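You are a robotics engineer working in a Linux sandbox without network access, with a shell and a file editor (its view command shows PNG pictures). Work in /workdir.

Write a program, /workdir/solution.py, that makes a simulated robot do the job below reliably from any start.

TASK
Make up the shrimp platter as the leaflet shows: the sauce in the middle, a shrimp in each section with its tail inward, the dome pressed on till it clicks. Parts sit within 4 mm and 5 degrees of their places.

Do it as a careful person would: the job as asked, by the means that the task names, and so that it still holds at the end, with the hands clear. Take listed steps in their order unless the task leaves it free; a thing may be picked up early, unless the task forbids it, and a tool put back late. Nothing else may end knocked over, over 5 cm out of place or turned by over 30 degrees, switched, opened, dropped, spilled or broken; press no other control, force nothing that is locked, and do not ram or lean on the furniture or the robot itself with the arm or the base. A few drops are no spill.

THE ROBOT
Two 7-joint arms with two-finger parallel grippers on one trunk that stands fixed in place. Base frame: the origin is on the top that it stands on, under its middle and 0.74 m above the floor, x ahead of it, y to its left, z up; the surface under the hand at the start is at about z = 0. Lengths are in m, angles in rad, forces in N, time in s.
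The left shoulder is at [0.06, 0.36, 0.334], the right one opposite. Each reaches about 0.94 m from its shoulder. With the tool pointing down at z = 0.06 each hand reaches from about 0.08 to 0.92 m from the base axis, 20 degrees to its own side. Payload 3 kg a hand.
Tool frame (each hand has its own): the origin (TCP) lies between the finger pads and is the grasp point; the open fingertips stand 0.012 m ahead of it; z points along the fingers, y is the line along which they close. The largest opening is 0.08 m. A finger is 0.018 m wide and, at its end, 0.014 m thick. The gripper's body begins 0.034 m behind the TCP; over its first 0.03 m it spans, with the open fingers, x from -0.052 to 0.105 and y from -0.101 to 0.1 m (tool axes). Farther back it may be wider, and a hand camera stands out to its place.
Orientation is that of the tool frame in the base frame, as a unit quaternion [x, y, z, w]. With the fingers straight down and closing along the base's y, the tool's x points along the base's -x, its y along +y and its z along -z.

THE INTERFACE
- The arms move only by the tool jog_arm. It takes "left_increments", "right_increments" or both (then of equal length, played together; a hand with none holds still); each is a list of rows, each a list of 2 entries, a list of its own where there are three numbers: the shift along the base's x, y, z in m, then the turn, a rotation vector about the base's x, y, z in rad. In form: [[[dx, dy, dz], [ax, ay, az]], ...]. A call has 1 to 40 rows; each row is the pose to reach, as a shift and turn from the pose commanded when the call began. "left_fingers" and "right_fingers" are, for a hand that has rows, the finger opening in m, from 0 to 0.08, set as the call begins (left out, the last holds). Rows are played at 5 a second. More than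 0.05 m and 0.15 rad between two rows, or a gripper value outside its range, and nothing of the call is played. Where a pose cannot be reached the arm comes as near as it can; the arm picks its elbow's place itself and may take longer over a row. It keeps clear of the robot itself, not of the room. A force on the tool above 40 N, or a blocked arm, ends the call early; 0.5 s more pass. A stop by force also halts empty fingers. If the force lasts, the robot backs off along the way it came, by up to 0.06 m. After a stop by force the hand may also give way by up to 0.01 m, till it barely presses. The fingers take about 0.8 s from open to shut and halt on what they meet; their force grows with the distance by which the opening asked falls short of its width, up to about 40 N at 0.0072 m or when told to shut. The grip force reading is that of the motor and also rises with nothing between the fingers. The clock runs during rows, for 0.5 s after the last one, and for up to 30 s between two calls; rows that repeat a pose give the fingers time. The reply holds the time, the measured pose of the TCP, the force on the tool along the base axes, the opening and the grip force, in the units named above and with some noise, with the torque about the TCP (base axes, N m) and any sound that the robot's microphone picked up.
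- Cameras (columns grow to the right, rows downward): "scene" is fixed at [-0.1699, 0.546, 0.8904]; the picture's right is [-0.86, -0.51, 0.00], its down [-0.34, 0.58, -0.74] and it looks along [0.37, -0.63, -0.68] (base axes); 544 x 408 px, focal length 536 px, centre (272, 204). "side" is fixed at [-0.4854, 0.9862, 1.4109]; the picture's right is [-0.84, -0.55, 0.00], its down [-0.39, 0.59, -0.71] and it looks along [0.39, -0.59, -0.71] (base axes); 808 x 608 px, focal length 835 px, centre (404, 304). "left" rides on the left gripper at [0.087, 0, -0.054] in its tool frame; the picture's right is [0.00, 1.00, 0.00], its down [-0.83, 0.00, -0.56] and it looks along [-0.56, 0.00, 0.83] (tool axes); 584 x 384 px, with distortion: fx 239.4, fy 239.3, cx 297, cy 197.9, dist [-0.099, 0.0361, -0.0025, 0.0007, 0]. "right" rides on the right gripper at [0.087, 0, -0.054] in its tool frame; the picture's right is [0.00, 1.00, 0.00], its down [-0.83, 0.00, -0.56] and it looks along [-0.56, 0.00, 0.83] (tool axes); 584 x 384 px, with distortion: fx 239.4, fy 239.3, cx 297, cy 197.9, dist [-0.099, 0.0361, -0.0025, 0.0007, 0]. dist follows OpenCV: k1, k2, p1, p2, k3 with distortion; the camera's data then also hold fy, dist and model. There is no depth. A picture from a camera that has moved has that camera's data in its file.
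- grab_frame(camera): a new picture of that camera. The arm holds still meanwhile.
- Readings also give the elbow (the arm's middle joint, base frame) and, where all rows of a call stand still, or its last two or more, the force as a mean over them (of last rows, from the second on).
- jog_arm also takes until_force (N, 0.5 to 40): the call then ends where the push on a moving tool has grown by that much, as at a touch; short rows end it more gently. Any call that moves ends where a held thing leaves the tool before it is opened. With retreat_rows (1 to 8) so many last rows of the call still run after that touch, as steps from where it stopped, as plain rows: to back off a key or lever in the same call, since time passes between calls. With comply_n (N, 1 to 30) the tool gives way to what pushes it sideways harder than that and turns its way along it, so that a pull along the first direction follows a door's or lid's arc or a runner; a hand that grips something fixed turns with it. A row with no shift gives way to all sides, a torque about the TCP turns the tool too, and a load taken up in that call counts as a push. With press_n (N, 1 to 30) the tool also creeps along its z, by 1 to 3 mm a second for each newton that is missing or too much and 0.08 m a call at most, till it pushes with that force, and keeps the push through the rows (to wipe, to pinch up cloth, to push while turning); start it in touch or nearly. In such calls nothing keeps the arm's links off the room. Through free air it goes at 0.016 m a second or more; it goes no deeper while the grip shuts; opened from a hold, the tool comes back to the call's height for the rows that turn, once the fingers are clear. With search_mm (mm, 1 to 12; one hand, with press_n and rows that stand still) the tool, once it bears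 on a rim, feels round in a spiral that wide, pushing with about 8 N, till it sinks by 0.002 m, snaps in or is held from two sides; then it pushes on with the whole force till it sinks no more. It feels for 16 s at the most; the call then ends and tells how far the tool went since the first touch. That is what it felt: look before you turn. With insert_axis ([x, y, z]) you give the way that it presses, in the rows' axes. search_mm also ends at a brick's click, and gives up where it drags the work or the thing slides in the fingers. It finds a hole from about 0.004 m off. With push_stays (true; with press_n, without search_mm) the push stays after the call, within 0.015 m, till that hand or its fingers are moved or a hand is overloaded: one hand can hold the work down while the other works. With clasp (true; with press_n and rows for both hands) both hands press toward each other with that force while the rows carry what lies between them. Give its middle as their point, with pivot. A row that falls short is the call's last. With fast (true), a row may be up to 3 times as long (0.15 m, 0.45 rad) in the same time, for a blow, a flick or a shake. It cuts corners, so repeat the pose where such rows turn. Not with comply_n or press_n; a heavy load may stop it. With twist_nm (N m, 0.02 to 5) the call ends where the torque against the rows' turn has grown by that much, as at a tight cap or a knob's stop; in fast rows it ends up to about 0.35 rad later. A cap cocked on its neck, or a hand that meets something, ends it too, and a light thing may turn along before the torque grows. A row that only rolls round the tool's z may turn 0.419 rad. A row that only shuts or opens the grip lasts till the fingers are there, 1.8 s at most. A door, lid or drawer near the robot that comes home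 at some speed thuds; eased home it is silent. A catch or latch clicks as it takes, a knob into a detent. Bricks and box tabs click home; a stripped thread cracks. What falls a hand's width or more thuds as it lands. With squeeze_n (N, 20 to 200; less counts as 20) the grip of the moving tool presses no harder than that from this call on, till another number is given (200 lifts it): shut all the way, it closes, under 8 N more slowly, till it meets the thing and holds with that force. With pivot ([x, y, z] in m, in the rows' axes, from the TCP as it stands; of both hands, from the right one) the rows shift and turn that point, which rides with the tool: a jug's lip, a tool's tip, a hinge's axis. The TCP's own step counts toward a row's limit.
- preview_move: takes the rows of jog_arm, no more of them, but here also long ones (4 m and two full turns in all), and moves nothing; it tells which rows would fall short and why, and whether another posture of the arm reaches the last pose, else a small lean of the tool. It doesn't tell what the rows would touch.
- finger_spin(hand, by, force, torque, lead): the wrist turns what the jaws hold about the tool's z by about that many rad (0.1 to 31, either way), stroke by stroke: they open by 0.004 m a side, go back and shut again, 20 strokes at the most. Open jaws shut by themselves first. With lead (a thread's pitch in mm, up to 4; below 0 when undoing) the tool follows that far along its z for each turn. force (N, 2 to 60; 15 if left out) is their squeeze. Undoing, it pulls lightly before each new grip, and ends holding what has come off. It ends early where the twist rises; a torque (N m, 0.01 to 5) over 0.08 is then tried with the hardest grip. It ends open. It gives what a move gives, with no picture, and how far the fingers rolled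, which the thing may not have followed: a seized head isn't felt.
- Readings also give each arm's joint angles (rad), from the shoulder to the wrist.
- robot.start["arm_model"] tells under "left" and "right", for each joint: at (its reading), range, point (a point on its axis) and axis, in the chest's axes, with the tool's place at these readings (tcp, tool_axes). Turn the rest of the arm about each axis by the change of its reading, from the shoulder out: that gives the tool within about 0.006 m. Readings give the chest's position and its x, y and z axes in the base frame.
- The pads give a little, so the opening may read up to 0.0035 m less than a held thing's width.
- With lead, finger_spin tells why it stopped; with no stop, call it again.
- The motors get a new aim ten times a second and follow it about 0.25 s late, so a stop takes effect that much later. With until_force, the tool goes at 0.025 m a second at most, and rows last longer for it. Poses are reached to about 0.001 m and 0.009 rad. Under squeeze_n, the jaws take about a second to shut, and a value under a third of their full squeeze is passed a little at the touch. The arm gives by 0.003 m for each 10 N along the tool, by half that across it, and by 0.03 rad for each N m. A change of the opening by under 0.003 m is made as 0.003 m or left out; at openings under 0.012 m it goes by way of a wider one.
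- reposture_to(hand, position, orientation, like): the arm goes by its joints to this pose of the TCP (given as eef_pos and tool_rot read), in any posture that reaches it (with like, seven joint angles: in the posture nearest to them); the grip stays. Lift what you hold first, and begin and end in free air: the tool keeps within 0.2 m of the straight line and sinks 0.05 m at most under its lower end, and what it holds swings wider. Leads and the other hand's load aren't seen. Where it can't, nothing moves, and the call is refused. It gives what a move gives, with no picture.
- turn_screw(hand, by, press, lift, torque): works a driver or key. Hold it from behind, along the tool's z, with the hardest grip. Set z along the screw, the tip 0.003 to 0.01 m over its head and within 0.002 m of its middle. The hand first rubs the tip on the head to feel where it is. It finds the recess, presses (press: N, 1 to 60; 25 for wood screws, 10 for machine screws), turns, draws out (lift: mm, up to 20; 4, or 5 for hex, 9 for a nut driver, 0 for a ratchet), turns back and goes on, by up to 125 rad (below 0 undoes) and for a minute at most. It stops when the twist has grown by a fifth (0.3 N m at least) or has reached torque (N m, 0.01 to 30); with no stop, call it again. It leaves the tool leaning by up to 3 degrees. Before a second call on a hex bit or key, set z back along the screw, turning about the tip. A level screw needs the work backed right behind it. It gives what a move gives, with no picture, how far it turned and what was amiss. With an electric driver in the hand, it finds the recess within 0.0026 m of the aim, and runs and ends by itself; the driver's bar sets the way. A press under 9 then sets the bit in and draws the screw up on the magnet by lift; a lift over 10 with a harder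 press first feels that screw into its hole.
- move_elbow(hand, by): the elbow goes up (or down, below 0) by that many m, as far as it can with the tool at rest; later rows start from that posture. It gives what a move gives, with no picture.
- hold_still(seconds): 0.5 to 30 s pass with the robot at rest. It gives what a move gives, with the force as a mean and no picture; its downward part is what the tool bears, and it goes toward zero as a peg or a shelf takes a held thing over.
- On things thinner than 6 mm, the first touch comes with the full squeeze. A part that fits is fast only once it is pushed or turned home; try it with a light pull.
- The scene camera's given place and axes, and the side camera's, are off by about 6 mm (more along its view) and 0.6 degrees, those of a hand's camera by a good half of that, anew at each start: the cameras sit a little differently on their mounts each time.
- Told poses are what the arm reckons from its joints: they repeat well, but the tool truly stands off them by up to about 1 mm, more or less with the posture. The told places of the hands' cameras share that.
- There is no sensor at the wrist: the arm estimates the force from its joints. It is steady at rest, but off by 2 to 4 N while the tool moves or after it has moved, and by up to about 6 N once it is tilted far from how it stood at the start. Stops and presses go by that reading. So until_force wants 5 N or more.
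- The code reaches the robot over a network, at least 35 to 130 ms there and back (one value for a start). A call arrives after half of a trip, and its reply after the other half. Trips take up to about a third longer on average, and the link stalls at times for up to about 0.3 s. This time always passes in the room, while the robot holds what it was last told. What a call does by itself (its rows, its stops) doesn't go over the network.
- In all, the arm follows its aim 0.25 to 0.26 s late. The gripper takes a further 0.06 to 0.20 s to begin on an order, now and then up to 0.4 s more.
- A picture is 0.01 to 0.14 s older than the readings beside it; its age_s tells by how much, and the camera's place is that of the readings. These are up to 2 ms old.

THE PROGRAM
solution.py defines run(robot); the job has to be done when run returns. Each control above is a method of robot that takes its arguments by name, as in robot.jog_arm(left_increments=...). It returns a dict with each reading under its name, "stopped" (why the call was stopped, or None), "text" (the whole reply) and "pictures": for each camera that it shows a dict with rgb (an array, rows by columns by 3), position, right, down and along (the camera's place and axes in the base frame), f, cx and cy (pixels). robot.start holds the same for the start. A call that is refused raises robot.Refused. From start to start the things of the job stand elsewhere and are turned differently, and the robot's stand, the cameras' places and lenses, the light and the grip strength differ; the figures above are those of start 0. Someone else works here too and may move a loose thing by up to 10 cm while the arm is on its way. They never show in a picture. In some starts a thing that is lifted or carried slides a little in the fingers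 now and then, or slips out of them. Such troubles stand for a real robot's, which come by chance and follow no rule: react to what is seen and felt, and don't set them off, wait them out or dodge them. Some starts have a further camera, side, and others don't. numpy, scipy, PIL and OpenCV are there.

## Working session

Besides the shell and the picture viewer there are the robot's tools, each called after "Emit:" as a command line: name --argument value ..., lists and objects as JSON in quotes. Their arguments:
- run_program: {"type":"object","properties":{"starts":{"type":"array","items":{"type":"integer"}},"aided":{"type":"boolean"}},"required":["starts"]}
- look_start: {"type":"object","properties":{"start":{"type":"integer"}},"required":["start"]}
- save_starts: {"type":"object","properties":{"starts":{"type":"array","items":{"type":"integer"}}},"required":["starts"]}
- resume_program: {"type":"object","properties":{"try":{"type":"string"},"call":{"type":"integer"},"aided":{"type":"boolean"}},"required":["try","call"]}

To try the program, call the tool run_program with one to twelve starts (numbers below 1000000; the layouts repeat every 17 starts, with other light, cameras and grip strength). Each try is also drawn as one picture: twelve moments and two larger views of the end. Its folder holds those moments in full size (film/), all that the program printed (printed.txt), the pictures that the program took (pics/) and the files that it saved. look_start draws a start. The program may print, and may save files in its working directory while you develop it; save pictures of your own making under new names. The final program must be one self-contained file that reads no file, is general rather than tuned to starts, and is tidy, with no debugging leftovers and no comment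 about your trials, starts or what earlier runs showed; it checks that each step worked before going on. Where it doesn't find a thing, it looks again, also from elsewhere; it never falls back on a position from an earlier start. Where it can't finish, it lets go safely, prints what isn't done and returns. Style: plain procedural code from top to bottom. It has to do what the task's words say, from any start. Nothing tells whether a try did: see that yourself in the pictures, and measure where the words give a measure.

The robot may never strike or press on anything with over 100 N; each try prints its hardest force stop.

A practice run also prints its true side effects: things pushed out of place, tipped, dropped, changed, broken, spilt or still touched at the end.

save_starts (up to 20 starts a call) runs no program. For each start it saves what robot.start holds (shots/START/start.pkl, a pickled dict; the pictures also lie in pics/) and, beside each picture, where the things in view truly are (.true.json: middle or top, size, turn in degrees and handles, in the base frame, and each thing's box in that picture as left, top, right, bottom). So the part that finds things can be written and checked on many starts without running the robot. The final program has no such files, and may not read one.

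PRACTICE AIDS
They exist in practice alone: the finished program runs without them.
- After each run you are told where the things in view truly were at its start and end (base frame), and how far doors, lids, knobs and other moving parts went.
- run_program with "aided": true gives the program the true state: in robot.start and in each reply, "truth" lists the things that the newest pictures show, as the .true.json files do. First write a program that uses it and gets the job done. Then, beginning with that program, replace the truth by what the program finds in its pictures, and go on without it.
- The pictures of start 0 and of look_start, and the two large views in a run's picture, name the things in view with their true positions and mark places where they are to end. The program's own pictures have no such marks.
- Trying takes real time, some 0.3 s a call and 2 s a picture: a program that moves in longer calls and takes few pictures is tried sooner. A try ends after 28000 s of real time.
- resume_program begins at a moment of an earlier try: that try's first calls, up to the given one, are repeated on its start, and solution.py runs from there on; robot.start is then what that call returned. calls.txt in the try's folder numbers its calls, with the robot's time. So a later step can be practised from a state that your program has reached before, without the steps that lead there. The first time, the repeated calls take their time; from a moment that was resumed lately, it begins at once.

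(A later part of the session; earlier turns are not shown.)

```bash
cd /workdir/dev; cat p0_head.py p5_things.py
```

```text
"""Makes up the shrimp platter: the sauce cup, then eight shrimps, then the dome.

Everything is found with the hand cameras. Lengths are in m, angles in rad, in the base frame.
"""
from types import SimpleNamespace

import cv2
import numpy as np
from numpy.linalg import norm
from scipy import ndimage
from scipy.optimize import least_squares
from scipy.spatial.distance import cdist
from scipy.spatial.transform import Rotation


ROUNDS = 20  # how often the table is looked over before the job is given up


class Trouble(Exception):
    """A step didn't work; the caller looks again and tries anew."""


class OutOfReach(Trouble):
    """No hand can get at a thing as it lies now."""


# ---------------------------------------------------------------- the things and their places

def grips(use, holds, pitches, follows=(0.26,), tilt=0, flips=(0, np.pi), clearance=0.002, pull=0.0):
    """Ways to take a thing. A hold is the point between the pads (mm, in the thing's axes), the direction in which
    they close (degrees), the opening to come with and the width there (mm), and its cost. Pull is how far one drags."""
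    return [SimpleNamespace(use=use, point=np.array([x, y, z]) / 1000, opening=opening / 1000, width=width / 1000,
                            axes=about('z', np.radians(direction - 90)) @ about('x', tilt) @ pointing_down(flip),
                            pitch=np.radians(pitch), follow=follow, clearance=clearance, cost=cost + abs(pitch) / 12,
                            way=pull * about('z', np.radians(direction))[:, int(opening == 0)])
            for x, y, z, direction, opening, width, cost in holds
            for flip in flips for pitch in pitches for follow in follows]


def shrimp_grips(use, side):
    """With one finger in its hollow a shrimp is held exactly, and there is room to let go in a section.

    Fingers that point toward its thin tail hold it less well. To take it off the platter the hand tilts, so that the
    outer finger gets over the rib. Holds on its head or over its length only fetch it from where that can't be done;
    out of a corner, the shut fingers drag it, and fingertips astride its back slide it off what hems it in.
    """
    mirror = np.array([1, side, 1, side, 1, 1, 1])
    hollow, low, over_rib = mirror * [[(-3.5, 7, 7, 95, 30, 20, 0)], [(-3.5, 7, 6, 95, 30, 20, 0)],
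                                      [(-3.5, 7, 7, 95, 27, 20, 1.5)]]
    head = mirror * [(18, -14, 7, 0, 31, 21, 5.3), (18, -11, 7, 15, 31, 21, 5), (19, -10, 7, 30, 32, 23, 5.3),
                     (21, -9, 7, 45, 33, 24.5, 5.8), (19, -4, 7, 60, 35, 27, 6.3)]
    length = mirror * [(2, -6, 5, 150, 70, 53, 7.5), (4, -4, 5, 135, 68, 51, 7.5), (1, -7, 5, 165, 70, 53, 9)]
    narrow = mirror * [(18, -18, 7, 0, 26, 21, 7), (20, -15, 7, 15, 26, 21, 7), (16, -4, 7, 30, 28, 23, 7),
                       (20, -11, 7, 30, 28, 23, 7), (14, -1, 7, 45, 30, 25, 7), (22, -10, 7, 45, 29, 24, 7),
                       (12, 1, 7, 60, 33, 27.5, 7.5), (13, 1, 7, 75, 36, 31, 8), (9, 0, 5, 120, 55, 48, 10),
                       (10, 1, 5, 135, 57, 51, 10), (-21, -13, 3.5, 0, 19, 13, 10)]
    hooks = mirror * [(-10, -6.5, 18.5, 0, 0, 0, 6), (-8, -10, 18.5, 15, 0, 0, 6), (-11, -3, 18.5, -15, 0, 0, 6)]
    astride = mirror * [(18, -11, 15, 0, 14, 14, 9), (16.5, -2, 14.5, 25, 14, 14, 9), (13, 3.5, 14, 45, 14, 14, 9),
                        (6, 9, 13.5, 65, 13, 13, 9), (-1.5, 10, 12, 90, 12, 12, 9)]
    in_hollow = (grips(use, hollow, (0, -8, 8), (0.26, 0.12, 0))
                 + grips(use, low, (-16, 16), (0.26, 0.12, 0), clearance=0)
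                 + grips(use, over_rib, (0, -12, 12), [0.3], tilt=0.1, clearance=-0.001)
                 + grips('fetch', hollow, (-24, 24, -36), (0.26, 0), clearance=0))
    for grip in in_hollow:
        toward_tail = -(grip.axes @ about('y', -grip.pitch))[0, 2]
        grip.cost += 15 * max(0, toward_tail - 0.18)
    return (in_hollow + grips('fetch', [*head, *length], (0, -12, 12, -24, 24, -36), (0.26, 0), clearance=0.0005)
            + grips('fetch', narrow, (0, -15, 15), (0.26, 0), clearance=0)
            + grips('drag', hooks, [30], [0], flips=[np.pi * (side < 0)], pull=0.055 * side)
            + [grip for pull in (-0.016, 0.016) for grip in grips('drag', astride, [0], [0], clearance=-0.003, pull=pull)])


def columns_of(shape):
    rings, middles = shape.rings, shape.rings.mean(1)
    return np.c_[middles[:, :2], rings[..., 2].max(1), norm(rings[:, 0] - middles, axis=1) + 0.001,
                 np.ptp(rings[..., 2], axis=1) / 2]


# For each kind: how it is spotted and fitted, the share of its outline that must show, the lean up to which it counts
# as level, the height at which it is carried, by how much and with what force at most the fingers squeeze it, its
# upright columns (x, y, top, radius, height of the rounding at the top), and its grips.
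A_SHRIMP = SimpleNamespace(
    name='shrimp', side=1, spot=spot_shrimps, shapes=[SHRIMP], free=FREE, share=0.63, level=0.16, radius=0.034,
    middle=0.008, carried=0.052, squeeze=0.007, force=20, columns=columns_of(SHRIMP), grips=shrimp_grips('place', 1))
AN_UPTURNED_SHRIMP = SimpleNamespace(**{**vars(A_SHRIMP), **dict(
    side=-1, shapes=[UPTURNED], level=0, columns=columns_of(UPTURNED),
    grips=shrimp_grips('fetch', -1) + grips('turn', [(18, 14, 7, 0, 31, 21, -2)], (25, 20), flips=[0]))})
A_CUP = SimpleNamespace(
    name='sauce cup', spot=spot_cup, shapes=[CUP_LID], free=ROUND, share=0.63, level=0.06, radius=0.04,
    middle=0.018, carried=0.04, squeeze=0.004, force=20, columns=np.array([[0, 0, 0.038, 0.03, 0]]),
    grips=grips('place', [(0, 0, 20, turn, 76, 55, 0) for turn in range(0, 180, 20)], (0, -15, 15, -30)))
A_DOME = SimpleNamespace(
    name='dome', spot=spot_dome, shapes=[DOME_RIM, DOME_KNOB], free=ROUND, share=0.42, level=0.02, radius=0.135,
    middle=0.042, carried=0.055, squeeze=0.008, force=200,
    columns=np.array([[0, 0, 0.066, 0.132, 0], [0, 0, 0.086, 0.018, 0]]),
    grips=grips('place', [(0, 0, 71, turn, 56, 28, 0) for turn in range(0, 180, 30)], (0, -8, -16, 8)))


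def things(job):
    return [job.cup, job.dome] + job.shrimps


def middle(thing):
    return placed(thing.pose, thing.kind.middle * UP)


def sections(job):
    """The poses in which the shrimps are to lie: head outward, tail inward."""
    return [level_pose(job.platter[:3] + about('z', yaw) @ [0.0865, 0.002, 0], 0.007, yaw)
            for yaw in job.platter[3] + np.arange(8) * np.pi / 4]


def off_centre(job, thing):
    return norm(middle(thing)[:2] - job.platter[:2])


def cup_is_in(job):
    return off_centre(job, job.cup) < 0.0028 and lean_of(job.cup.pose) < 0.06 and job.cup.pose[2] < 0.011


def shrimp_is_in(job, shrimp):
    """Whether a shrimp lies right. One view measures it only roughly, so the finer verdict waits for several."""
    slack = 1 if shrimp.views > 1 else 2
    return shrimp.views > 0 and shrimp.kind is A_SHRIMP and lean_of(shrimp.pose) < 0.07 * slack and any(
        norm(middle(shrimp)[:2] - place[:2]) < 0.0027 * slack and abs(wrap(shrimp.pose[3] - place[3])) < 0.062 * slack
        for place in sections(job))


def free_sections(job, shrimp):
    """The far ones come first, so that no shrimp has to be carried over another."""
    return [place for place in sorted(sections(job), key=lambda place: -norm(place[:2] - job.board.middle))
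            if all(norm(other.pose[:2] - place[:2]) > 0.045 for other in job.shrimps if other is not shrimp)]


def ground(job, xy, without):
    """The height of what lies at these places, leaving out one thing."""
    local = xy - job.platter[:2]
    radius = norm(local, axis=-1)
    rib = abs(wrap(np.arctan2(local[..., 1], local[..., 0]) - job.platter[3] - np.pi / 8, np.pi / 4)) * radius < 0.003
    height = np.select([radius < 0.027, radius < 0.034, radius < 0.115, radius < 0.122, radius < 0.136],
                       [0.007, 0.02, 0.007 + 0.006 * rib, 0.024, 0.014], 0.008 * on_board(job.board, xy, 0.002))
    for thing in things(job):
        if thing is not without:
            tops, (radii, rounding) = placed(thing.pose, thing.kind.columns[:, :3]), thing.kind.columns[:, 3:].T
            inward = np.maximum(1 - ((xy[..., None, :] - tops[:, :2]) ** 2).sum(-1) / radii ** 2, 0)
            height = np.maximum(height, ((tops[:, 2] - rounding * (1 - np.sqrt(inward))) * (inward > 0)).max(-1))
    return height


def ground_under(job, thing, kind, pose):
    return ground(job, placed(pose, kind.columns[:, :3])[:, :2], thing)


def fit_thing(job, pictures, thing, guess, reaches=(12, 8, 5, 3, 2)):
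    """Fits a thing's outline from a guess: share, kind and pose. One that lies level is set on what is under it.

    A shrimp that was only spotted may lie the other side up.
    """
    ways = [(guess.kind, guess.pose)]
    if guess.kind.name == 'shrimp' and not guess.views:
        ways.append((AN_UPTURNED_SHRIMP if guess.kind is A_SHRIMP else A_SHRIMP, guess.pose + [0, 0, 0, np.pi, 0, 0]))
    pose, share, kind, start = max(((*fit(pictures, kind.shapes, start, kind.free, reaches), kind, start)
                                    for kind, start in ways), key=lambda entry: entry[1])
    flat, under = [entry for entry in kind.free if entry in FLAT], ground_under(job, thing, kind, pose)
    rest = under[abs(under - pose[2]).argmin()]
    if lean_of(pose) < kind.level * (1 if np.ptp(under) == 0 else 0.5) and abs(rest - pose[2]) < 0.004:
        pose, share = fit(pictures, kind.shapes, level_pose(pose, rest, pose[3]), flat, (4, 2))
    elif kind is A_SHRIMP and share < 0.8:
        level, level_share = fit(pictures, kind.shapes, level_pose(start, under.min(), start[3]), flat, reaches)
        if level_share > share - 0.07 and (ground_under(job, thing, kind, level) == under.min()).all():
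            pose, share = level, level_share
    if kind.name == 'shrimp':
        body = placed(pose, kind.shapes[0].rings.mean(1))[None]
        share *= min(1, max(pixels(picture.free, project(picture, body)).mean() for picture in pictures) / 0.6)
    likely = -0.008 < pose[2] < under.max() + 0.015 + 0.03 * (kind is A_DOME) and lean_of(pose) < 1
    return share * likely, kind, pose


def without_others(job, pictures, shrimp=None):
    """The pictures with the cup and the measured shrimps masked out: they hide the edges of a shrimp beside them."""
    others = [job.cup] + [other for other in job.shrimps if other.views and other is not shrimp]
    masked = []
    for picture in pictures:
        free = np.ones_like(picture.free)
        for other in others:
            rings = project(picture, placed(other.pose, other.kind.shapes[0].rings)).round().astype(np.int32)
            for pair in zip(rings, rings[1:]):
                cv2.fillConvexPoly(free, cv2.convexHull(np.concatenate(pair)), 0)
        masked.append(SimpleNamespace(**{**vars(picture), 'free': picture.free * cv2.erode(free, np.ones((7, 7)))}))
    return masked


def locate(job, pictures, thing):
    """Finds a thing anew in close pictures, where it was or near by."""
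    if thing.kind.name == 'shrimp':
        pictures = without_others(job, pictures, thing)
    found = [fit_thing(job, pictures, thing, thing)]
    if found[0][0] < 0.78:
        cells = grid(thing.pose[:2], [0.11 + thing.kind.radius] * 2, TABLE_CELL)
        others = [other for other in job.shrimps + [job.cup] if other is not thing and thing.kind.name == 'shrimp']
        found += [fit_thing(job, pictures, thing, guess) for guess in thing.kind.spot(job, pictures, cells)
                  if all(norm((guess.pose - other.pose)[:2]) > 0.022 for other in others)]
    share, kind, pose = max(found, key=lambda entry: entry[0])
    thing.views = len(pictures) * int(share > kind.share)
    if not thing.views:
        raise Trouble(f'the {kind.name} is not where it was seen')
    thing.kind, thing.pose = kind, pose


def locate_platter(job, pictures):
    """Checks that the platter still stands where it did; views from several sides refine its place."""
    pose, share = fit(pictures, [PLATTER], job.platter, ACROSS, (5, 3, 2))
    if share < 0.3 or norm(pose[:2] - job.platter[:2]) > 0.006:
        raise Trouble('the platter is not where it was seen')
    if len(pictures) > 1:
        job.platter = pose


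def look_at_platter(job, hand):
    toward = np.arctan2(*(job.platter[:3] - shoulder(hand))[1::-1])
    pictures = []
    for turn, pitch, height in ((-1.4, -0.35, 0.25), (0, -0.45, 0.21), (1.4, -0.35, 0.25)):
        camera = job.platter[:3] + about('z', toward + turn) @ [-0.015 - 0.12 * height, 0, height]
        pictures += look_from(job, hand, camera, toward + turn, pitch)
    return pictures


def check_platter(job, pictures):
    """Measures the platter and all that lies on it; the later searches are for shrimps that touch others."""
    if not pictures:
        raise Trouble('no view of the platter can be had')
    locate_platter(job, pictures)
    job.platter[3] = section_angle(pictures, job.platter)
    if off_centre(job, job.cup) < 0.13:
        locate(job, pictures, job.cup)
    elsewhere, job.shrimps = [shrimp for shrimp in job.shrimps if off_centre(job, shrimp) > 0.12], []
    cells = grid(job.platter[:2], (0.18, 0.18), TABLE_CELL)
    for least in (0.85, 0.55, 0.55):
        for shrimp in spot_shrimps(job, without_others(job, pictures), cells, least):
            if 0.02 < off_centre(job, shrimp) < 0.14 and len(job.shrimps) < 8:
                share, shrimp.kind, shrimp.pose = fit_thing(job, without_others(job, pictures), shrimp, shrimp)
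                if share > shrimp.kind.share:
                    shrimp.views = len(pictures)
                    job.shrimps.append(shrimp)
    job.shrimps += [shrimp for shrimp in elsewhere
                    if all(norm((shrimp.pose - other.pose)[:2]) > 0.015 for other in job.shrimps)]
    del job.shrimps[8:]


def look_over_table(job):
    """Finds the leaflet and the dome in wide views, which it returns; each time it looks from other places."""
    views = (0.38, 0.1, 0.45, 0, -0.35), (0.34, 0.46, 0.45, 0, -0.35), (0.2, 0.15, 0.4, -0.5, -0.6)
    pictures = []
    for hand, side in SIDE.items():
        for x, y, z, yaw, pitch in views:
            change = job.random.uniform(-1, 1, 4) * [0.03, 0.05, 0.02, 0.25] * (job.looks > 0)
            pictures += look_from(job, hand, [x, y * side, z] + change[:3], yaw * side + change[3], pitch)
    job.looks += 1
    job.leaflet = find_leaflet(job, pictures) or job.leaflet
    guesses = spot_dome(job, pictures, TABLE) + [job.dome] * (job.dome is not None)
    pose, share = max((fit(pictures, A_DOME.shapes, guess.pose, ROUND) for guess in guesses),
                      key=lambda entry: entry[1], default=(None, 0))
    if share < 0.48:
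        raise Trouble('the dome is not seen')
    on_the_table = lean_of(pose) < 0.04 and pose[2] < 0.01
    job.dome = SimpleNamespace(kind=A_DOME, pose=level_pose(pose) if on_the_table else pose)
    return pictures


def find_the_rest(job, pictures):
    """Finds the platter, the board, the cup and the shrimps."""
    job.platter = spot_platter(job, pictures)
    job.board = find_board(job, pictures) or job.board
    cups = [cup for cup in spot_cup(job, pictures, TABLE)
            if max(cup.score, fit(pictures, [CUP_LID], cup.pose, ROUND)[1]) > 0.8]
    if not (cups and job.board):
        raise Trouble('the sauce cup or the cutting board is not seen')
    job.cup = cups[0]
    close = look_at_platter(job, 'right') + look_at_platter(job, 'left')
    job.platter = calibrate(job, pictures + close, job.platter)
    job.shrimps, spots = [], spot_shrimps(job, pictures, TABLE, 0.6, 0.8)
    for spot in spots:
        share, spot.kind, spot.pose = fit_thing(job, pictures, spot, spot, (4, 3, 2))
        spot.score += share
    job.shrimps = sorted((spot for spot in spots if spot.score > 1.3), key=lambda spot: -spot.score)
    check_platter(job, close)
    job.clutter = find_clutter(job, pictures)
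```

```bash
cd /workdir/dev; cat p6_grip.py
```

```text
# ---------------------------------------------------------------- taking and setting down

def cluttered(job, xy):
    return pixels(job.clutter.astype(np.float32), ((xy - TABLE[0, 0]) / TABLE_CELL)[None, :, ::-1])[0] > 0.5


def hand_points(grip):
    """Points on the underside of the hand, in its axes: first those of the fingertips, then the others."""
    tips = [[x, s * y, 0.012] for s in (-1, 1) for x in np.linspace(-0.009, 0.009, 5)
            for y in np.linspace(grip.width / 2, grip.opening / 2 + 0.014, 7)]
    flanks = [[x, s * (grip.opening / 2 + out), z] for s in (-1, 1) for x in (-0.01, 0.01)
              for out, z in ((0.018, 0), (0.026, -0.012))]
    body = [[x, y, -0.034] for x in (-0.02, 0.02) for y in np.linspace(-0.1, 0.1, 11)]
    body += [[x, y, -0.037] for x in (-0.05, 0.06, 0.08, 0.1) for y in (-0.02, 0, 0.02)]
    return np.array(tips), np.array(flanks + body)


def tool_for(pose, grip):
    """The tool's pose for a grip on a thing at this pose; it follows the thing's lean, sideways only so far."""
    axes = (about('z', pose[3]) if grip.use in ('turn', 'drag') else axes_of(pose)) @ grip.axes
    roll = np.arctan(axes[2, 1] / axes[2, 2])
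    axes = axes @ about('x', np.clip(roll, -grip.follow, grip.follow) - roll) @ about('y', -grip.pitch)
    return placed(pose, grip.point) - 0.0085 * axes[:, 2], axes


def rise_for(job, thing, points, clearance):
    """By how much points must be raised to clear all but one thing."""
    return max(0, (ground(job, points[:, :2], thing) + clearance - points[:, 2]).max())


def grip_place(job, thing, grip):
    """The tool's pose for a grip, raised off what lies under it, and what the grip costs there."""
    p, R = tool_for(thing.pose, grip)
    tips, body = (p + points @ R.T for points in hand_points(grip))
    rise = rise_for(job, thing, tips, grip.clearance)
    if rise > 0.006 or rise_for(job, thing, body, 0.003) > rise:
        return p, R, np.inf
    low = np.r_[tips, body][np.r_[tips, body][:, 2] < 0.038]
    askew = abs((R.T @ axes_of(thing.pose) @ grip.axes)[1, 2])
    cost = grip.cost + 1000 * rise * (1 + rise / 0.0015) + 4000 * askew ** 2 * grip.width
    return p + rise * UP, R, cost + 4 * cluttered(job, np.r_[low[:, :2], [p[:2]]]).any()


def doubt(tried, hand, p, R):
    """A cost for a grip that is like those which were tried before."""
    return sum(1 + (hand == hand0 and np.trace(R0.T @ R) > 2.98)
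               for hand0, p0, R0 in tried if norm(p - p0) < 0.016 and abs(R[:, 1] @ R0[:, 1]) > 0.96)


def mistrust(job):
    """The last grip has failed: it counts as three tries."""
    job.tried += job.tried[-1:] * 2


def choose_grip(job, thing, onward, tried):
    """The easiest hand, grip and posture to take a thing with; onward tells what it costs to go on from there."""
    options = sorted(((*grip_place(job, thing, grip), grip) for grip in thing.kind.grips), key=lambda option: option[2])
    least, best = np.inf, None
    for p, R, cost, grip in options:
        if cost >= least:
            break
        for hand in SIDE:
            effort, q = approach_posture(job, hand, p, R, -0.07 * R[:, 2])
            total = cost + effort + doubt(tried, hand, p, R)
            if total < least:
                total += 0.1 * abs(q - joints(job, hand)).max() + onward(hand, grip, q)
                if total < least:
                    least, best = total, (hand, grip, q)
    if best is None:
        raise OutOfReach(f'no hand can get at the {thing.kind.name}')
    return best


def shift_of(kind, pose, earlier):
    return norm(placed(pose, kind.columns[:, :3]) - placed(earlier, kind.columns[:, :3]), axis=1).max()


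def come_over(job, thing, onward):
    """Brings a hand over a thing, till two looks in a row agree on how it lies; one that leans needs all the views."""
    tried, pictures, changed = job.tried, [], True
    for look in range(8):
        if changed:
            hand, grip, q = choose_grip(job, thing, onward, tried)
        p, R, cost = grip_place(job, thing, grip)
        job.tried = tried + [(hand, p, R)]
        kind, earlier, close = thing.kind, thing.pose, not changed
        go_to(job, hand, p - (0.045 if close else 0.07) * R[:, 2], R, joints(job, hand) if close else q, grip.opening)
        pictures.append(take_picture(job, hand))
        locate(job, pictures[-1:], thing)
        leans = lean_of(thing.pose) + lean_of(earlier) > 0
        if thing.kind is not kind or norm((thing.pose - earlier)[:2]) > (0.02 if leans else 0.006):
            pictures = pictures[-1:]
        elif len(pictures) > 1 and leans:
            thing.pose = earlier
            locate(job, pictures[-4:], thing)
        changed = (thing.kind is not kind or shift_of(kind, thing.pose, earlier) > 0.009
                   or lean_of(thing.pose - earlier) > 0.1 or grip_place(job, thing, grip)[2] > cost + 2 + look)
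        if close and not changed and len(pictures) > 1:
            return hand, grip
    raise Trouble(f'the {thing.kind.name} does not lie still')


def pinch(job, hand, grip, kind):
    """Asks the fingers to shut past the thing's width; returns that opening, or None if they meet nothing."""
    for narrower in (0, 0.004)[:1 if grip.use == 'place' else 2]:
        asked = max(grip.width - kind.squeeze - narrower, 0.007)
        gap = set_fingers(job, hand, asked, rows=5, squeeze_n=kind.force)
        if gap - asked > 0.4 * kind.squeeze and job.now[hand + '_gripper_force'] > 4:
            return asked
    return None


def drag(job, hand, shrimp, grip):
    """Pulls a shrimp along with the fingertips that rest on it."""
    p, R = tool_pose(job, hand)
    slide(job, hand, p + about('z', shrimp.pose[3]) @ grip.way, R, step=0.004, until_force=8)
    shrimp.pose = shrimp.pose + np.r_[0.85 * (tool_pose(job, hand)[0] - p)[:2], 0, 0, 0, 0]


def take(job, thing, onward):
    """Grips a thing where it lies."""
    for _ in range(4):
        hand, grip = come_over(job, thing, onward)
        p, R, _ = grip_place(job, thing, grip)
        if not in_reach(job, hand, p, R):
            continue
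        slide(job, hand, p - 0.018 * R[:, 2], R, step=0.005, until_force=8)
        if not job.now['stopped'] and feel_down(job, hand, p, R) < (0.008 if grip.use == 'drag' else 0.003):
            if grip.use == 'drag':
                drag(job, hand, thing, grip)
            elif asked := pinch(job, hand, grip, thing.kind):
                back = 0.2 * UP - 0.8 * R[:, 2]
                back *= max(0.02, thing.kind.carried - thing.pose[2]) / back[2]
                job.held = SimpleNamespace(
                    thing=thing, hand=hand, grip=grip, asked=asked, gap=job.now[hand + '_finger_gap'], given_up=False,
                    taken=(p, R), lifted=(p + back, R), inside=(tool_pose(job, hand), thing.pose))
                return job.held
            else:
                set_fingers(job, hand, grip.opening)
                mistrust(job)
        draw_back(job, hand, 0.05)
    raise Trouble(f'the {thing.kind.name} could not be gripped')


def has_slipped(job):
    held = job.held
    return job.now[held.hand + '_finger_gap'] - held.asked < 0.3 * (held.gap - held.asked)


def seen_in_hand(picture, kind, pose):
    """A held thing's pose: as reckoned, unless the picture clearly shows that it has slid down or turned."""
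    near, share = fit([picture], kind.shapes[:1], pose, kind.free, (3, 2))
    fits = [fit([picture], kind.shapes[:1], pose - [0, 0, slid, 0, 0, 0], kind.free, (16, 10, 6, 3, 2))
            for slid in (0, 0.007, 0.014)]
    seen, best = max(fits + [(near, share)], key=lambda entry: entry[1])
    unmoved = share if shift_of(kind, near, pose) < 0.0025 else 0
    return seen if best > max(0.7, unmoved + 0.15) and shift_of(kind, seen, pose) > 0.0025 else pose


def follow_hold(job, picture=None):
    """Checks the hold and sets the held thing's pose from the tool's, and from a picture: it may have slid."""
    held, kind = job.held, job.held.thing.kind
    if has_slipped(job) and not held.given_up:
        mistrust(job)
        raise Trouble(f'the {kind.name} has slipped out of the fingers')
    (p0, R0), pose = held.inside
    p, R = tool_pose(job, held.hand)
    axes = R @ R0.T @ axes_of(pose)
    lean = np.cross(UP, axes[:, 2]) / np.sinc(np.arccos(min(axes[2, 2], 1)) / np.pi)
    level = Rotation.from_rotvec(-lean).as_matrix() @ axes
    pose = np.r_[p + R @ R0.T @ (pose[:3] - p0), np.arctan2(level[1, 0], level[0, 0]), lean[:2]]
    if picture is not None:
        pose = seen_in_hand(picture, kind, pose)
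    held.thing.pose, held.inside = pose, ((p, R), pose)


def lift(job):
    slide(job, job.held.hand, *job.held.lifted, step=0.008)
    follow_hold(job)


def level_way(job, hand, q, goal, axes, radius):
    """The cost and the postures of a low, even way to a pose of the tool, for a load of this radius."""
    p, R = link_frames(hand, q)[-1]
    turn = axes @ R.T
    yaw = np.arctan2(turn[1, 0] - turn[0, 1], turn[0, 0] + turn[1, 1])
    rest = Rotation.from_matrix(R.T @ about('z', -yaw) @ axes).as_rotvec()
    best = (np.inf, None)
    for bend in (0, 0.15, -0.15, 0.3, -0.3):
        for turn in (yaw, yaw - 2 * np.pi * np.sign(yaw)):
            parts = np.linspace(0, 1, int(max(norm(goal - p) / 0.06, abs(turn) / 0.4, norm(rest) / 0.2)) + 2)[1:, None]
            points = p + parts * (goal - p) + bend * np.sin(np.pi * parts) * np.cross(UP, goal - p)
            way = [q]
            for (part,), point in zip(parts, points):
                between = about('z', turn * part) @ R @ Rotation.from_rotvec(rest * part).as_matrix()
                way.append(easiest_posture(job, hand, point, between, way[-1])[1])
                if way[-1] is None:
                    break
            else:
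                gap = np.minimum(beside_feet(points), room_gap(job, points * [1, 1, 0] + 0.04 * UP)).min() - radius
                cost = strain(job, hand, np.array(way[1:])).mean() + 0.1 * abs(turn) + 200 * max(0.015 - gap, 0)
                if cost < best[0]:
                    best = cost, way[1:]
        if best[0] < 1:
            break
    return best


def carry(job, p, R, q):
    """Carries the held thing low and gently; if there is no such way, the arm swings to the posture q."""
    held = job.held
    way = level_way(job, held.hand, joints(job, held.hand), p, R, held.thing.kind.radius)[1]
    if way:
        for leg, q in enumerate(way):
            make_room(job, held.hand, way[leg:])
            turn_joints(job, held.hand, q)
            follow_hold(job)
    elif q is None:
        raise Trouble(f'there is no way to carry the {held.thing.kind.name}')
    go_to(job, held.hand, p, R, joints(job, held.hand) if way else q)
    follow_hold(job)


def carry_over(job, place, q):
    held = job.held
    carry(job, *tool_for(level_pose(place, held.thing.kind.carried, place[3]), held.grip), q)


def look_at_load(job):
    """Over the platter: checks its place and the load; the fingers hide too much of a shrimp to measure it."""
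    picture = take_picture(job, job.held.hand)
    follow_hold(job, None if job.held.thing.kind is A_SHRIMP else picture)
    locate_platter(job, [picture])


def tool_to_place(job, place):
    """The tool's pose that brings the held thing to a place, or as low over it as the fingertips allow."""
    held = job.held
    p, R = tool_pose(job, held.hand)
    turn = axes_of(place) @ axes_of(held.thing.pose).T
    p, R = place[:3] + turn @ (p - held.thing.pose[:3]), turn @ R
    return p + rise_for(job, held.thing, p + hand_points(held.grip)[0] @ R.T, 0.001) * UP, R


def lower(job, p, R):
    """Lowers the held thing till it is at the pose or touches close over it."""
    hand = job.held.hand
    slide(job, hand, p + 0.015 * UP, R, step=0.006, until_force=8)
    follow_hold(job)
    short = feel_down(job, hand, p, R)
    follow_hold(job)
    if short > 0.008:
        raise Trouble(f'something is in the way of the {job.held.thing.kind.name}')


def release(job, opening):
    hand = job.held.hand
    set_fingers(job, hand, opening)
    job.held = None
    draw_back(job, hand, 0.06)
```

```bash
cd /workdir/dev; cat p7_job.py; cat inj2.py; cat mk.sh
```

```text
# ---------------------------------------------------------------- the job

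def easiest_place(job, hand, grip, poses, later=0.0):
    """Of some poses for a held thing, the one that the hand sets it down in most easily: cost, pose, posture.

    Each pose costs this much more than the one before it, which tips the choice only.
    """
    options = [(np.inf, np.inf, None, None)]
    for rank, pose in enumerate(poses):
        p, R = tool_for(pose, grip)
        if not rise_for(job, job.held and job.held.thing, p + hand_points(grip)[1][8:] @ R.T, -0.002):
            cost, q = approach_posture(job, hand, p, R, 0.06 * UP)
            options.append((cost + later * rank, cost, pose, q))
    return min(options, key=lambda option: option[0])[1:]


def check_placed(job, hand, thing):
    picture = take_picture(job, hand)
    locate_platter(job, [picture])
    locate(job, [picture], thing)


def put_cup(job):
    """The sauce cup goes into the well in the middle."""
    cup = job.cup
    for _ in range(4):
        if cup_is_in(job):
            break
        wells = [level_pose(job.platter, 0.007, yaw) for yaw in np.arange(8) * np.pi / 4]
        held = take(job, cup, lambda hand, grip, q: easiest_place(job, hand, grip, wells[::2])[0])
        lift(job)
        cost, well, q = easiest_place(job, held.hand, held.grip, wells)
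        carry_over(job, well, q)
        look_at_load(job)
        lower(job, *tool_to_place(job, level_pose(job.platter, 0.0065, cup.pose[3])))
        release(job, held.grip.opening)
        check_placed(job, held.hand, cup)
    if not cup_is_in(job):
        raise Trouble('the sauce cup does not sit in the middle')


def lay_in_section(job, place, q):
    held = job.held
    carry_over(job, place, q)
    look_at_load(job)
    lower(job, *tool_to_place(job, place))
    release(job, 0.026)
    check_placed(job, held.hand, held.thing)


def free_spots(job):
    """Level spots with nothing near them, those between the board's middle and the table's first."""
    around = grid((0, 0), (0.05, 0.05), 0.01).reshape(-1, 2)
    spots = grid((0.32, 0), (0.1, 0.4), 0.02).reshape(-1, 2)
    heights = ground(job, spots[:, None] + around, job.held.thing)
    free = (np.ptp(heights, axis=1) == 0) & (heights[:, 0] < 0.01) & ~cluttered(job, spots)
    handiest = (job.board.middle + [0.32, 0]) / 2
    return sorted(np.c_[spots, heights[:, 0]][free], key=lambda spot: norm(spot[:2] - handiest))[::3]


def lay_aside(job):
    """Lays the held shrimp flat on a free spot, where it is easy to get at."""
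    held, shrimp = job.held, job.held.thing
    for spot in free_spots(job):
        yaws = job.random.uniform(0, np.pi / 4) + np.arange(8) * np.pi / 4
        poses = [level_pose(spot, spot[2], yaw) for yaw in yaws]
        handy = [pose for pose in poses if any(easiest_place(job, held.hand, grip, [pose])[0] < 2
                                               for grip in shrimp.kind.grips if grip.use == 'turn')]
        cost, pose, q = easiest_place(job, held.hand, held.grip, handy or poses)
        if cost < 3:
            break
    else:
        raise Trouble('there is no free spot to lay a shrimp on')
    carry_over(job, pose, q)
    p, R = tool_pose(job, held.hand)
    points = np.r_[placed(shrimp.pose, shrimp.kind.shapes[0].rings.reshape(-1, 3)), p + hand_points(held.grip)[0] @ R.T]
    lower(job, p + (pose[2] + 0.001 - points[:, 2].min()) * UP, R)
    release(job, held.grip.opening)
    shrimp.pose = pose


def turn_over(job):
    """Turns the held shrimp on past its edge, low over a free spot, and lets it tip onto its right side."""
    held, hand = job.held, job.held.hand
    underside = np.array([[0, 0, -1], [0.8, 0, -0.6], [-0.8, 0, -0.6], [0, 0.8, -0.6], [0, -0.8, -0.6]])
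    options = []
    for spot in free_spots(job)[:12]:
        for yaw in np.arange(12) * np.pi / 6:
            p, R = spot + 0.058 * UP, pointing_down(yaw, -1.53)
            cost, q = approach_posture(job, hand, p, R, 0.07 * UP)
            if cost < np.inf:
                P = ball_places(hand, q) - 0.07 * UP
                low = (P[:, None] + underside * BALLS[:, 3, None, None])[P[:, 2] < 0.2].reshape(-1, 3)
                clear = not rise_for(job, held.thing, low, 0.003) and not cluttered(job, low[:, :2]).any()
                if clear and low[:, 1].min() > -0.6:
                    options.append((cost + 0.4 * norm(q - joints(job, hand)), p, R, q))
    if not options:
        raise Trouble('there is no room to turn a shrimp over')
    _, p, R, q = min(options, key=lambda option: option[0])
    carry(job, p + 0.07 * UP, R, q)
    slide(job, hand, p, R, step=0.005, until_force=10)
    set_fingers(job, hand, 0.04)
    job.held = None
    slide(job, hand, p + 0.09 * UP, R)
    shrimp = held.thing
    shrimp.kind, shrimp.pose = A_SHRIMP, level_pose(p, p[2] - 0.058, np.arctan2(R[1, 2], R[0, 2]) - np.pi / 2)


def drag_cost(job, shrimp, grip):
    """What it costs to drag a shrimp: the less, the more room it gains; inf if it would run into something."""
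    here = placed(shrimp.pose, shrimp.kind.columns[:, :3])[:, :2]
    there = here + (about('z', shrimp.pose[3]) @ grip.way)[:2]
    level = max(ground(job, here, shrimp).max(), shrimp.pose[2])
    leaves_platter = off_centre(job, shrimp) < 0.15 and norm(grip.way) > 0.02
    if leaves_platter or not on_table(job, there[None]).all() or ground(job, there, shrimp).max() > level + 0.003:
        return np.inf
    around = grid((0, 0), (0.02, 0.02), 0.004).reshape(-1, 1, 2)
    before, after = ((ground(job, around + body, shrimp) > 0.016).mean() for body in (here, there))
    return 6 * (after + 0.01) / (before + 0.01) if before > 0.02 else 4 + 10 * (norm(grip.way) < 0.02)


def put_shrimp(job, shrimp):
    """Takes a shrimp and brings it one step on: into a section if the grip allows that."""
    places, known = free_sections(job, shrimp), {}

    def best_section(hand, grip):
        key = hand, grip.pitch, grip.axes.tobytes()
        if grip.use == 'place' and key not in known:
            known[key] = easiest_place(job, hand, grip, places, later=0.4)
        return known[key] if grip.use == 'place' else (np.inf, None, None)

    def onward(hand, grip, q):
        if grip.use == 'drag':
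            return drag_cost(job, shrimp, grip)
        return min(best_section(hand, grip)[0], 4) * (grip.use != 'turn')
    held = take(job, shrimp, onward)
    lift(job)
    cost, place, q = best_section(held.hand, held.grip)
    up_in_hand = axes_of(shrimp.pose)[:, 2] @ tool_pose(job, held.hand)[1]
    exact = abs(job.now[held.hand + '_finger_gap'] - held.grip.width) < 0.0012
    if held.grip.use == 'turn':
        turn_over(job)
    elif exact and cost < np.inf and up_in_hand @ tool_for(place, held.grip)[1][2] > np.cos(0.14):
        lay_in_section(job, place, q)
    else:
        lay_aside(job)


def turn_of(job, shrimp):
    """Shrimps astray on the platter go first, then the others from the board's middle out, the stubborn ones last."""
    tries = sum(norm(p[:2] - shrimp.pose[:2]) < 0.03 for _, p, _ in job.tried)
    on_platter = off_centre(job, shrimp) < 0.16
    return not (on_platter and shrimp.views), tries // 3, on_platter, norm(shrimp.pose[:2] - job.board.middle)


def put_next_shrimp(job, loose):
    """Works on the first shrimp that a hand can get at."""
    for shrimp in sorted(loose, key=lambda shrimp: turn_of(job, shrimp)):
        try:
            return put_shrimp(job, shrimp)
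        except OutOfReach:
            continue
    raise Trouble('no hand can get at the shrimps that are left')


def put_shrimps(job):
    """A shrimp goes into each section; then all of them and the cup are measured from several sides."""
    checked = True
    for _ in range(24):
        loose = [shrimp for shrimp in job.shrimps if not shrimp_is_in(job, shrimp)]
        if loose:
            put_next_shrimp(job, loose)
            checked = False
        elif not checked:
            check_platter(job, look_at_platter(job, 'left') + look_at_platter(job, 'right'))
            put_cup(job)
            checked = True
        elif len(job.shrimps) == 8:
            return
        else:
            raise Trouble(f'only {len(job.shrimps)} shrimps are seen')
    raise Trouble('the shrimps do not come to lie in their places')


def dome_way(job, hand, q, place):
    """The cost of carrying the dome from a posture to over a place, and the tool's pose there."""
    R = link_frames(hand, q)[-1][1]
    p = level_pose(place, A_DOME.carried + 0.071)[:3] - 0.0085 * R[:, 2]
    best = (np.inf, p, R)
    for turn in (0, -0.6, 0.6, -1.2, 1.2):
        cost = level_way(job, hand, q, p, about('z', turn) @ R, A_DOME.radius)[0]
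        if cost < best[0]:
            best = cost, p, about('z', turn) @ R
        if cost < 1:
            break
    return best


def take_dome(job, place):
    take(job, job.dome, lambda hand, grip, q: dome_way(job, hand, q, place)[0])


def carry_dome(job, place):
    """Lifts the held dome, levels it and carries it over a place."""
    hand, dome = job.held.hand, job.dome
    if dome.pose[2] < A_DOME.carried - 0.015:
        lift(job)
    slide(job, hand, *tool_to_place(job, level_pose(dome.pose, A_DOME.carried, dome.pose[3])))
    follow_hold(job)
    carry(job, *dome_way(job, hand, joints(job, hand), place)[1:], None)


def put_dome_back(job):
    carry_dome(job, job.dome_place)
    lower(job, *tool_to_place(job, level_pose(job.dome_place, 0, job.dome.pose[3])))


def dome_sits(job, height):
    return off_centre(job, job.dome) < 0.004 and lean_of(job.dome.pose) < 0.04 and job.dome.pose[2] < height


def set_dome_on(job):
    """The dome goes on the filled platter and stays in the hand."""
    job.dome_place = job.dome.pose
    take_dome(job, job.platter)
    carry_dome(job, job.platter)
    look_at_load(job)
    lower(job, *tool_to_place(job, level_pose(job.platter, 0.014, job.dome.pose[3])))


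def press_dome(job):
    """Presses the held dome down a millimetre at a time till it clicks, lets go and looks at how it sits."""
    hand = job.held.hand
    for _ in range(18):
        if job.clicked or job.now[hand + '_force'][2] > 32:
            break
        job.clicked = 'snap' in nudge(job, hand, -0.001).get('heard', '')
    nudge(job, hand, ARM_GIVE * job.now[hand + '_force'][2])
    release(job, job.held.grip.opening)
    locate(job, [take_picture(job, hand)], job.dome)
    if not (job.clicked and dome_sits(job, 0.018)):
        raise Trouble('the dome has not clicked home')


def put_back(job):
    """Brings the held cup or shrimp back to where it was taken; one that dangles is let go a little higher."""
    held = job.held
    (p, R), (over, axes) = tool_pose(job, held.hand), held.lifted
    slide(job, held.hand, p + max(over[2] - p[2], 0.002) * UP, R, step=0.008)
    p, R = held.taken
    carry(job, over, axes, approach_posture(job, held.hand, p, R, over - p)[1])
    feel_down(job, held.hand, p - 0.025 * held.given_up * R[:, 2], R)


def let_go(job):
    """Puts back what a hand holds, and lifts both hands. A shrimp that has slipped may still hang on a finger."""
    held = job.held
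    if held is not None:
        command(job, 'hold_still', seconds=0.5)
        held.given_up = has_slipped(job)
        try:
            if held.thing.kind.name == 'shrimp' or not held.given_up:
                (put_dome_back if held.thing is job.dome else put_back)(job)
        except (Trouble, job.robot.Refused):
            p, R = tool_pose(job, held.hand)
            if not has_slipped(job):
                feel_down(job, held.hand, np.r_[p[:2], 0.02], R)
        release(job, held.grip.opening)
    for hand in SIDE:
        height = tool_pose(job, hand)[0][2]
        if height < 0.14:
            draw_back(job, hand, 0.15 - height)


def still_to_do(job):
    """The steps that aren't done, as far as is known."""
    steps = []
    if job.platter is None or job.cup is None or not cup_is_in(job):
        steps.append('the sauce cup is not in the middle')
    placed_right = sum(shrimp_is_in(job, shrimp) for shrimp in job.shrimps)
    if placed_right < 8:
        steps.append(f'{8 - placed_right} of the sections lack a shrimp that lies right')
    return steps + ['the dome is not pressed home']


def raise_hands(job):
    """Brings both hands up and back from the leaflet, whose place isn't known yet."""
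    for hand, side in SIDE.items():
        p, R = tool_pose(job, hand)
        slide(job, hand, np.array([0.42, side * max(0.25, side * p[1]), 0.4]), R, step=0.04)


def make_up_platter(job):
    """Does what is left of the job, as the table looks now."""
    pictures = look_over_table(job)
    if job.dome_place is not None and off_centre(job, job.dome) < 0.26:
        take_dome(job, job.dome_place)
        if not dome_sits(job, 0.022):
            raise Trouble('the dome lies askew')
    else:
        find_the_rest(job, pictures)
        put_cup(job)
        put_shrimps(job)
        set_dome_on(job)
    press_dome(job)


def run(robot):
    job = SimpleNamespace(robot=robot, now=robot.start, random=np.random.default_rng(0), looks=0, tried=[],
                          wood={}, mount={hand: np.zeros(6) for hand in SIDE}, held=None, clicked=False,
                          platter=None, board=None, cup=None, shrimps=[], dome=None, dome_place=None,
                          leaflet=SimpleNamespace(foot=np.array([0.48, 0, 0]), yaw=0.0, half_width=1.0))
    raise_hands(job)
    for _ in range(ROUNDS):
        try:
            make_up_platter(job)
            print('The shrimp platter is made up and its dome has clicked home.')
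            return
        except (Trouble, robot.Refused) as trouble:
            print(f'{trouble}; looking again')
            let_go(job)
    print('Not done:', '; '.join(still_to_do(job)))

ROUNDS = 12
RNG = np.random.default_rng(); DROP_AT = [5, 7, 7]
_lis = lay_in_section
def lay_in_section(job, place, q):
    held = job.held
    if DROP_AT and sum(bool(shrimp_is_in(job, s)) for s in job.shrimps) >= DROP_AT[0]:
        DROP_AT.pop(0)
        carry_over(job, place, q)
        p, R = tool_pose(job, held.hand)
        inward = (job.platter[:3] - p) * [1, 1, 0]; inward /= norm(inward)
        d = RNG.uniform(-0.005, 0.025) * inward + RNG.choice([-1, 1]) * RNG.uniform(0.01, 0.05) * np.cross(UP, inward) + 0.01 * UP
        slide(job, held.hand, p + d, R @ about('y', RNG.uniform(-0.3, 0.3)))
        print('INJECT drop', (d * 1000).round())
        set_fingers(job, held.hand, 0.0225); set_fingers(job, held.hand, 0.04); draw_back(job, held.hand, 0.01); set_fingers(job, held.hand, held.asked, rows=5)
        follow_hold(job)
    _lis(job, place, q)
#!/bin/bash
cd /workdir/dev; ./build.sh p0_head.py p1_arm.py p2_move.py p3_see.py p4_find.py p5_things.py p6_grip.py p7_job.py "$@"
```

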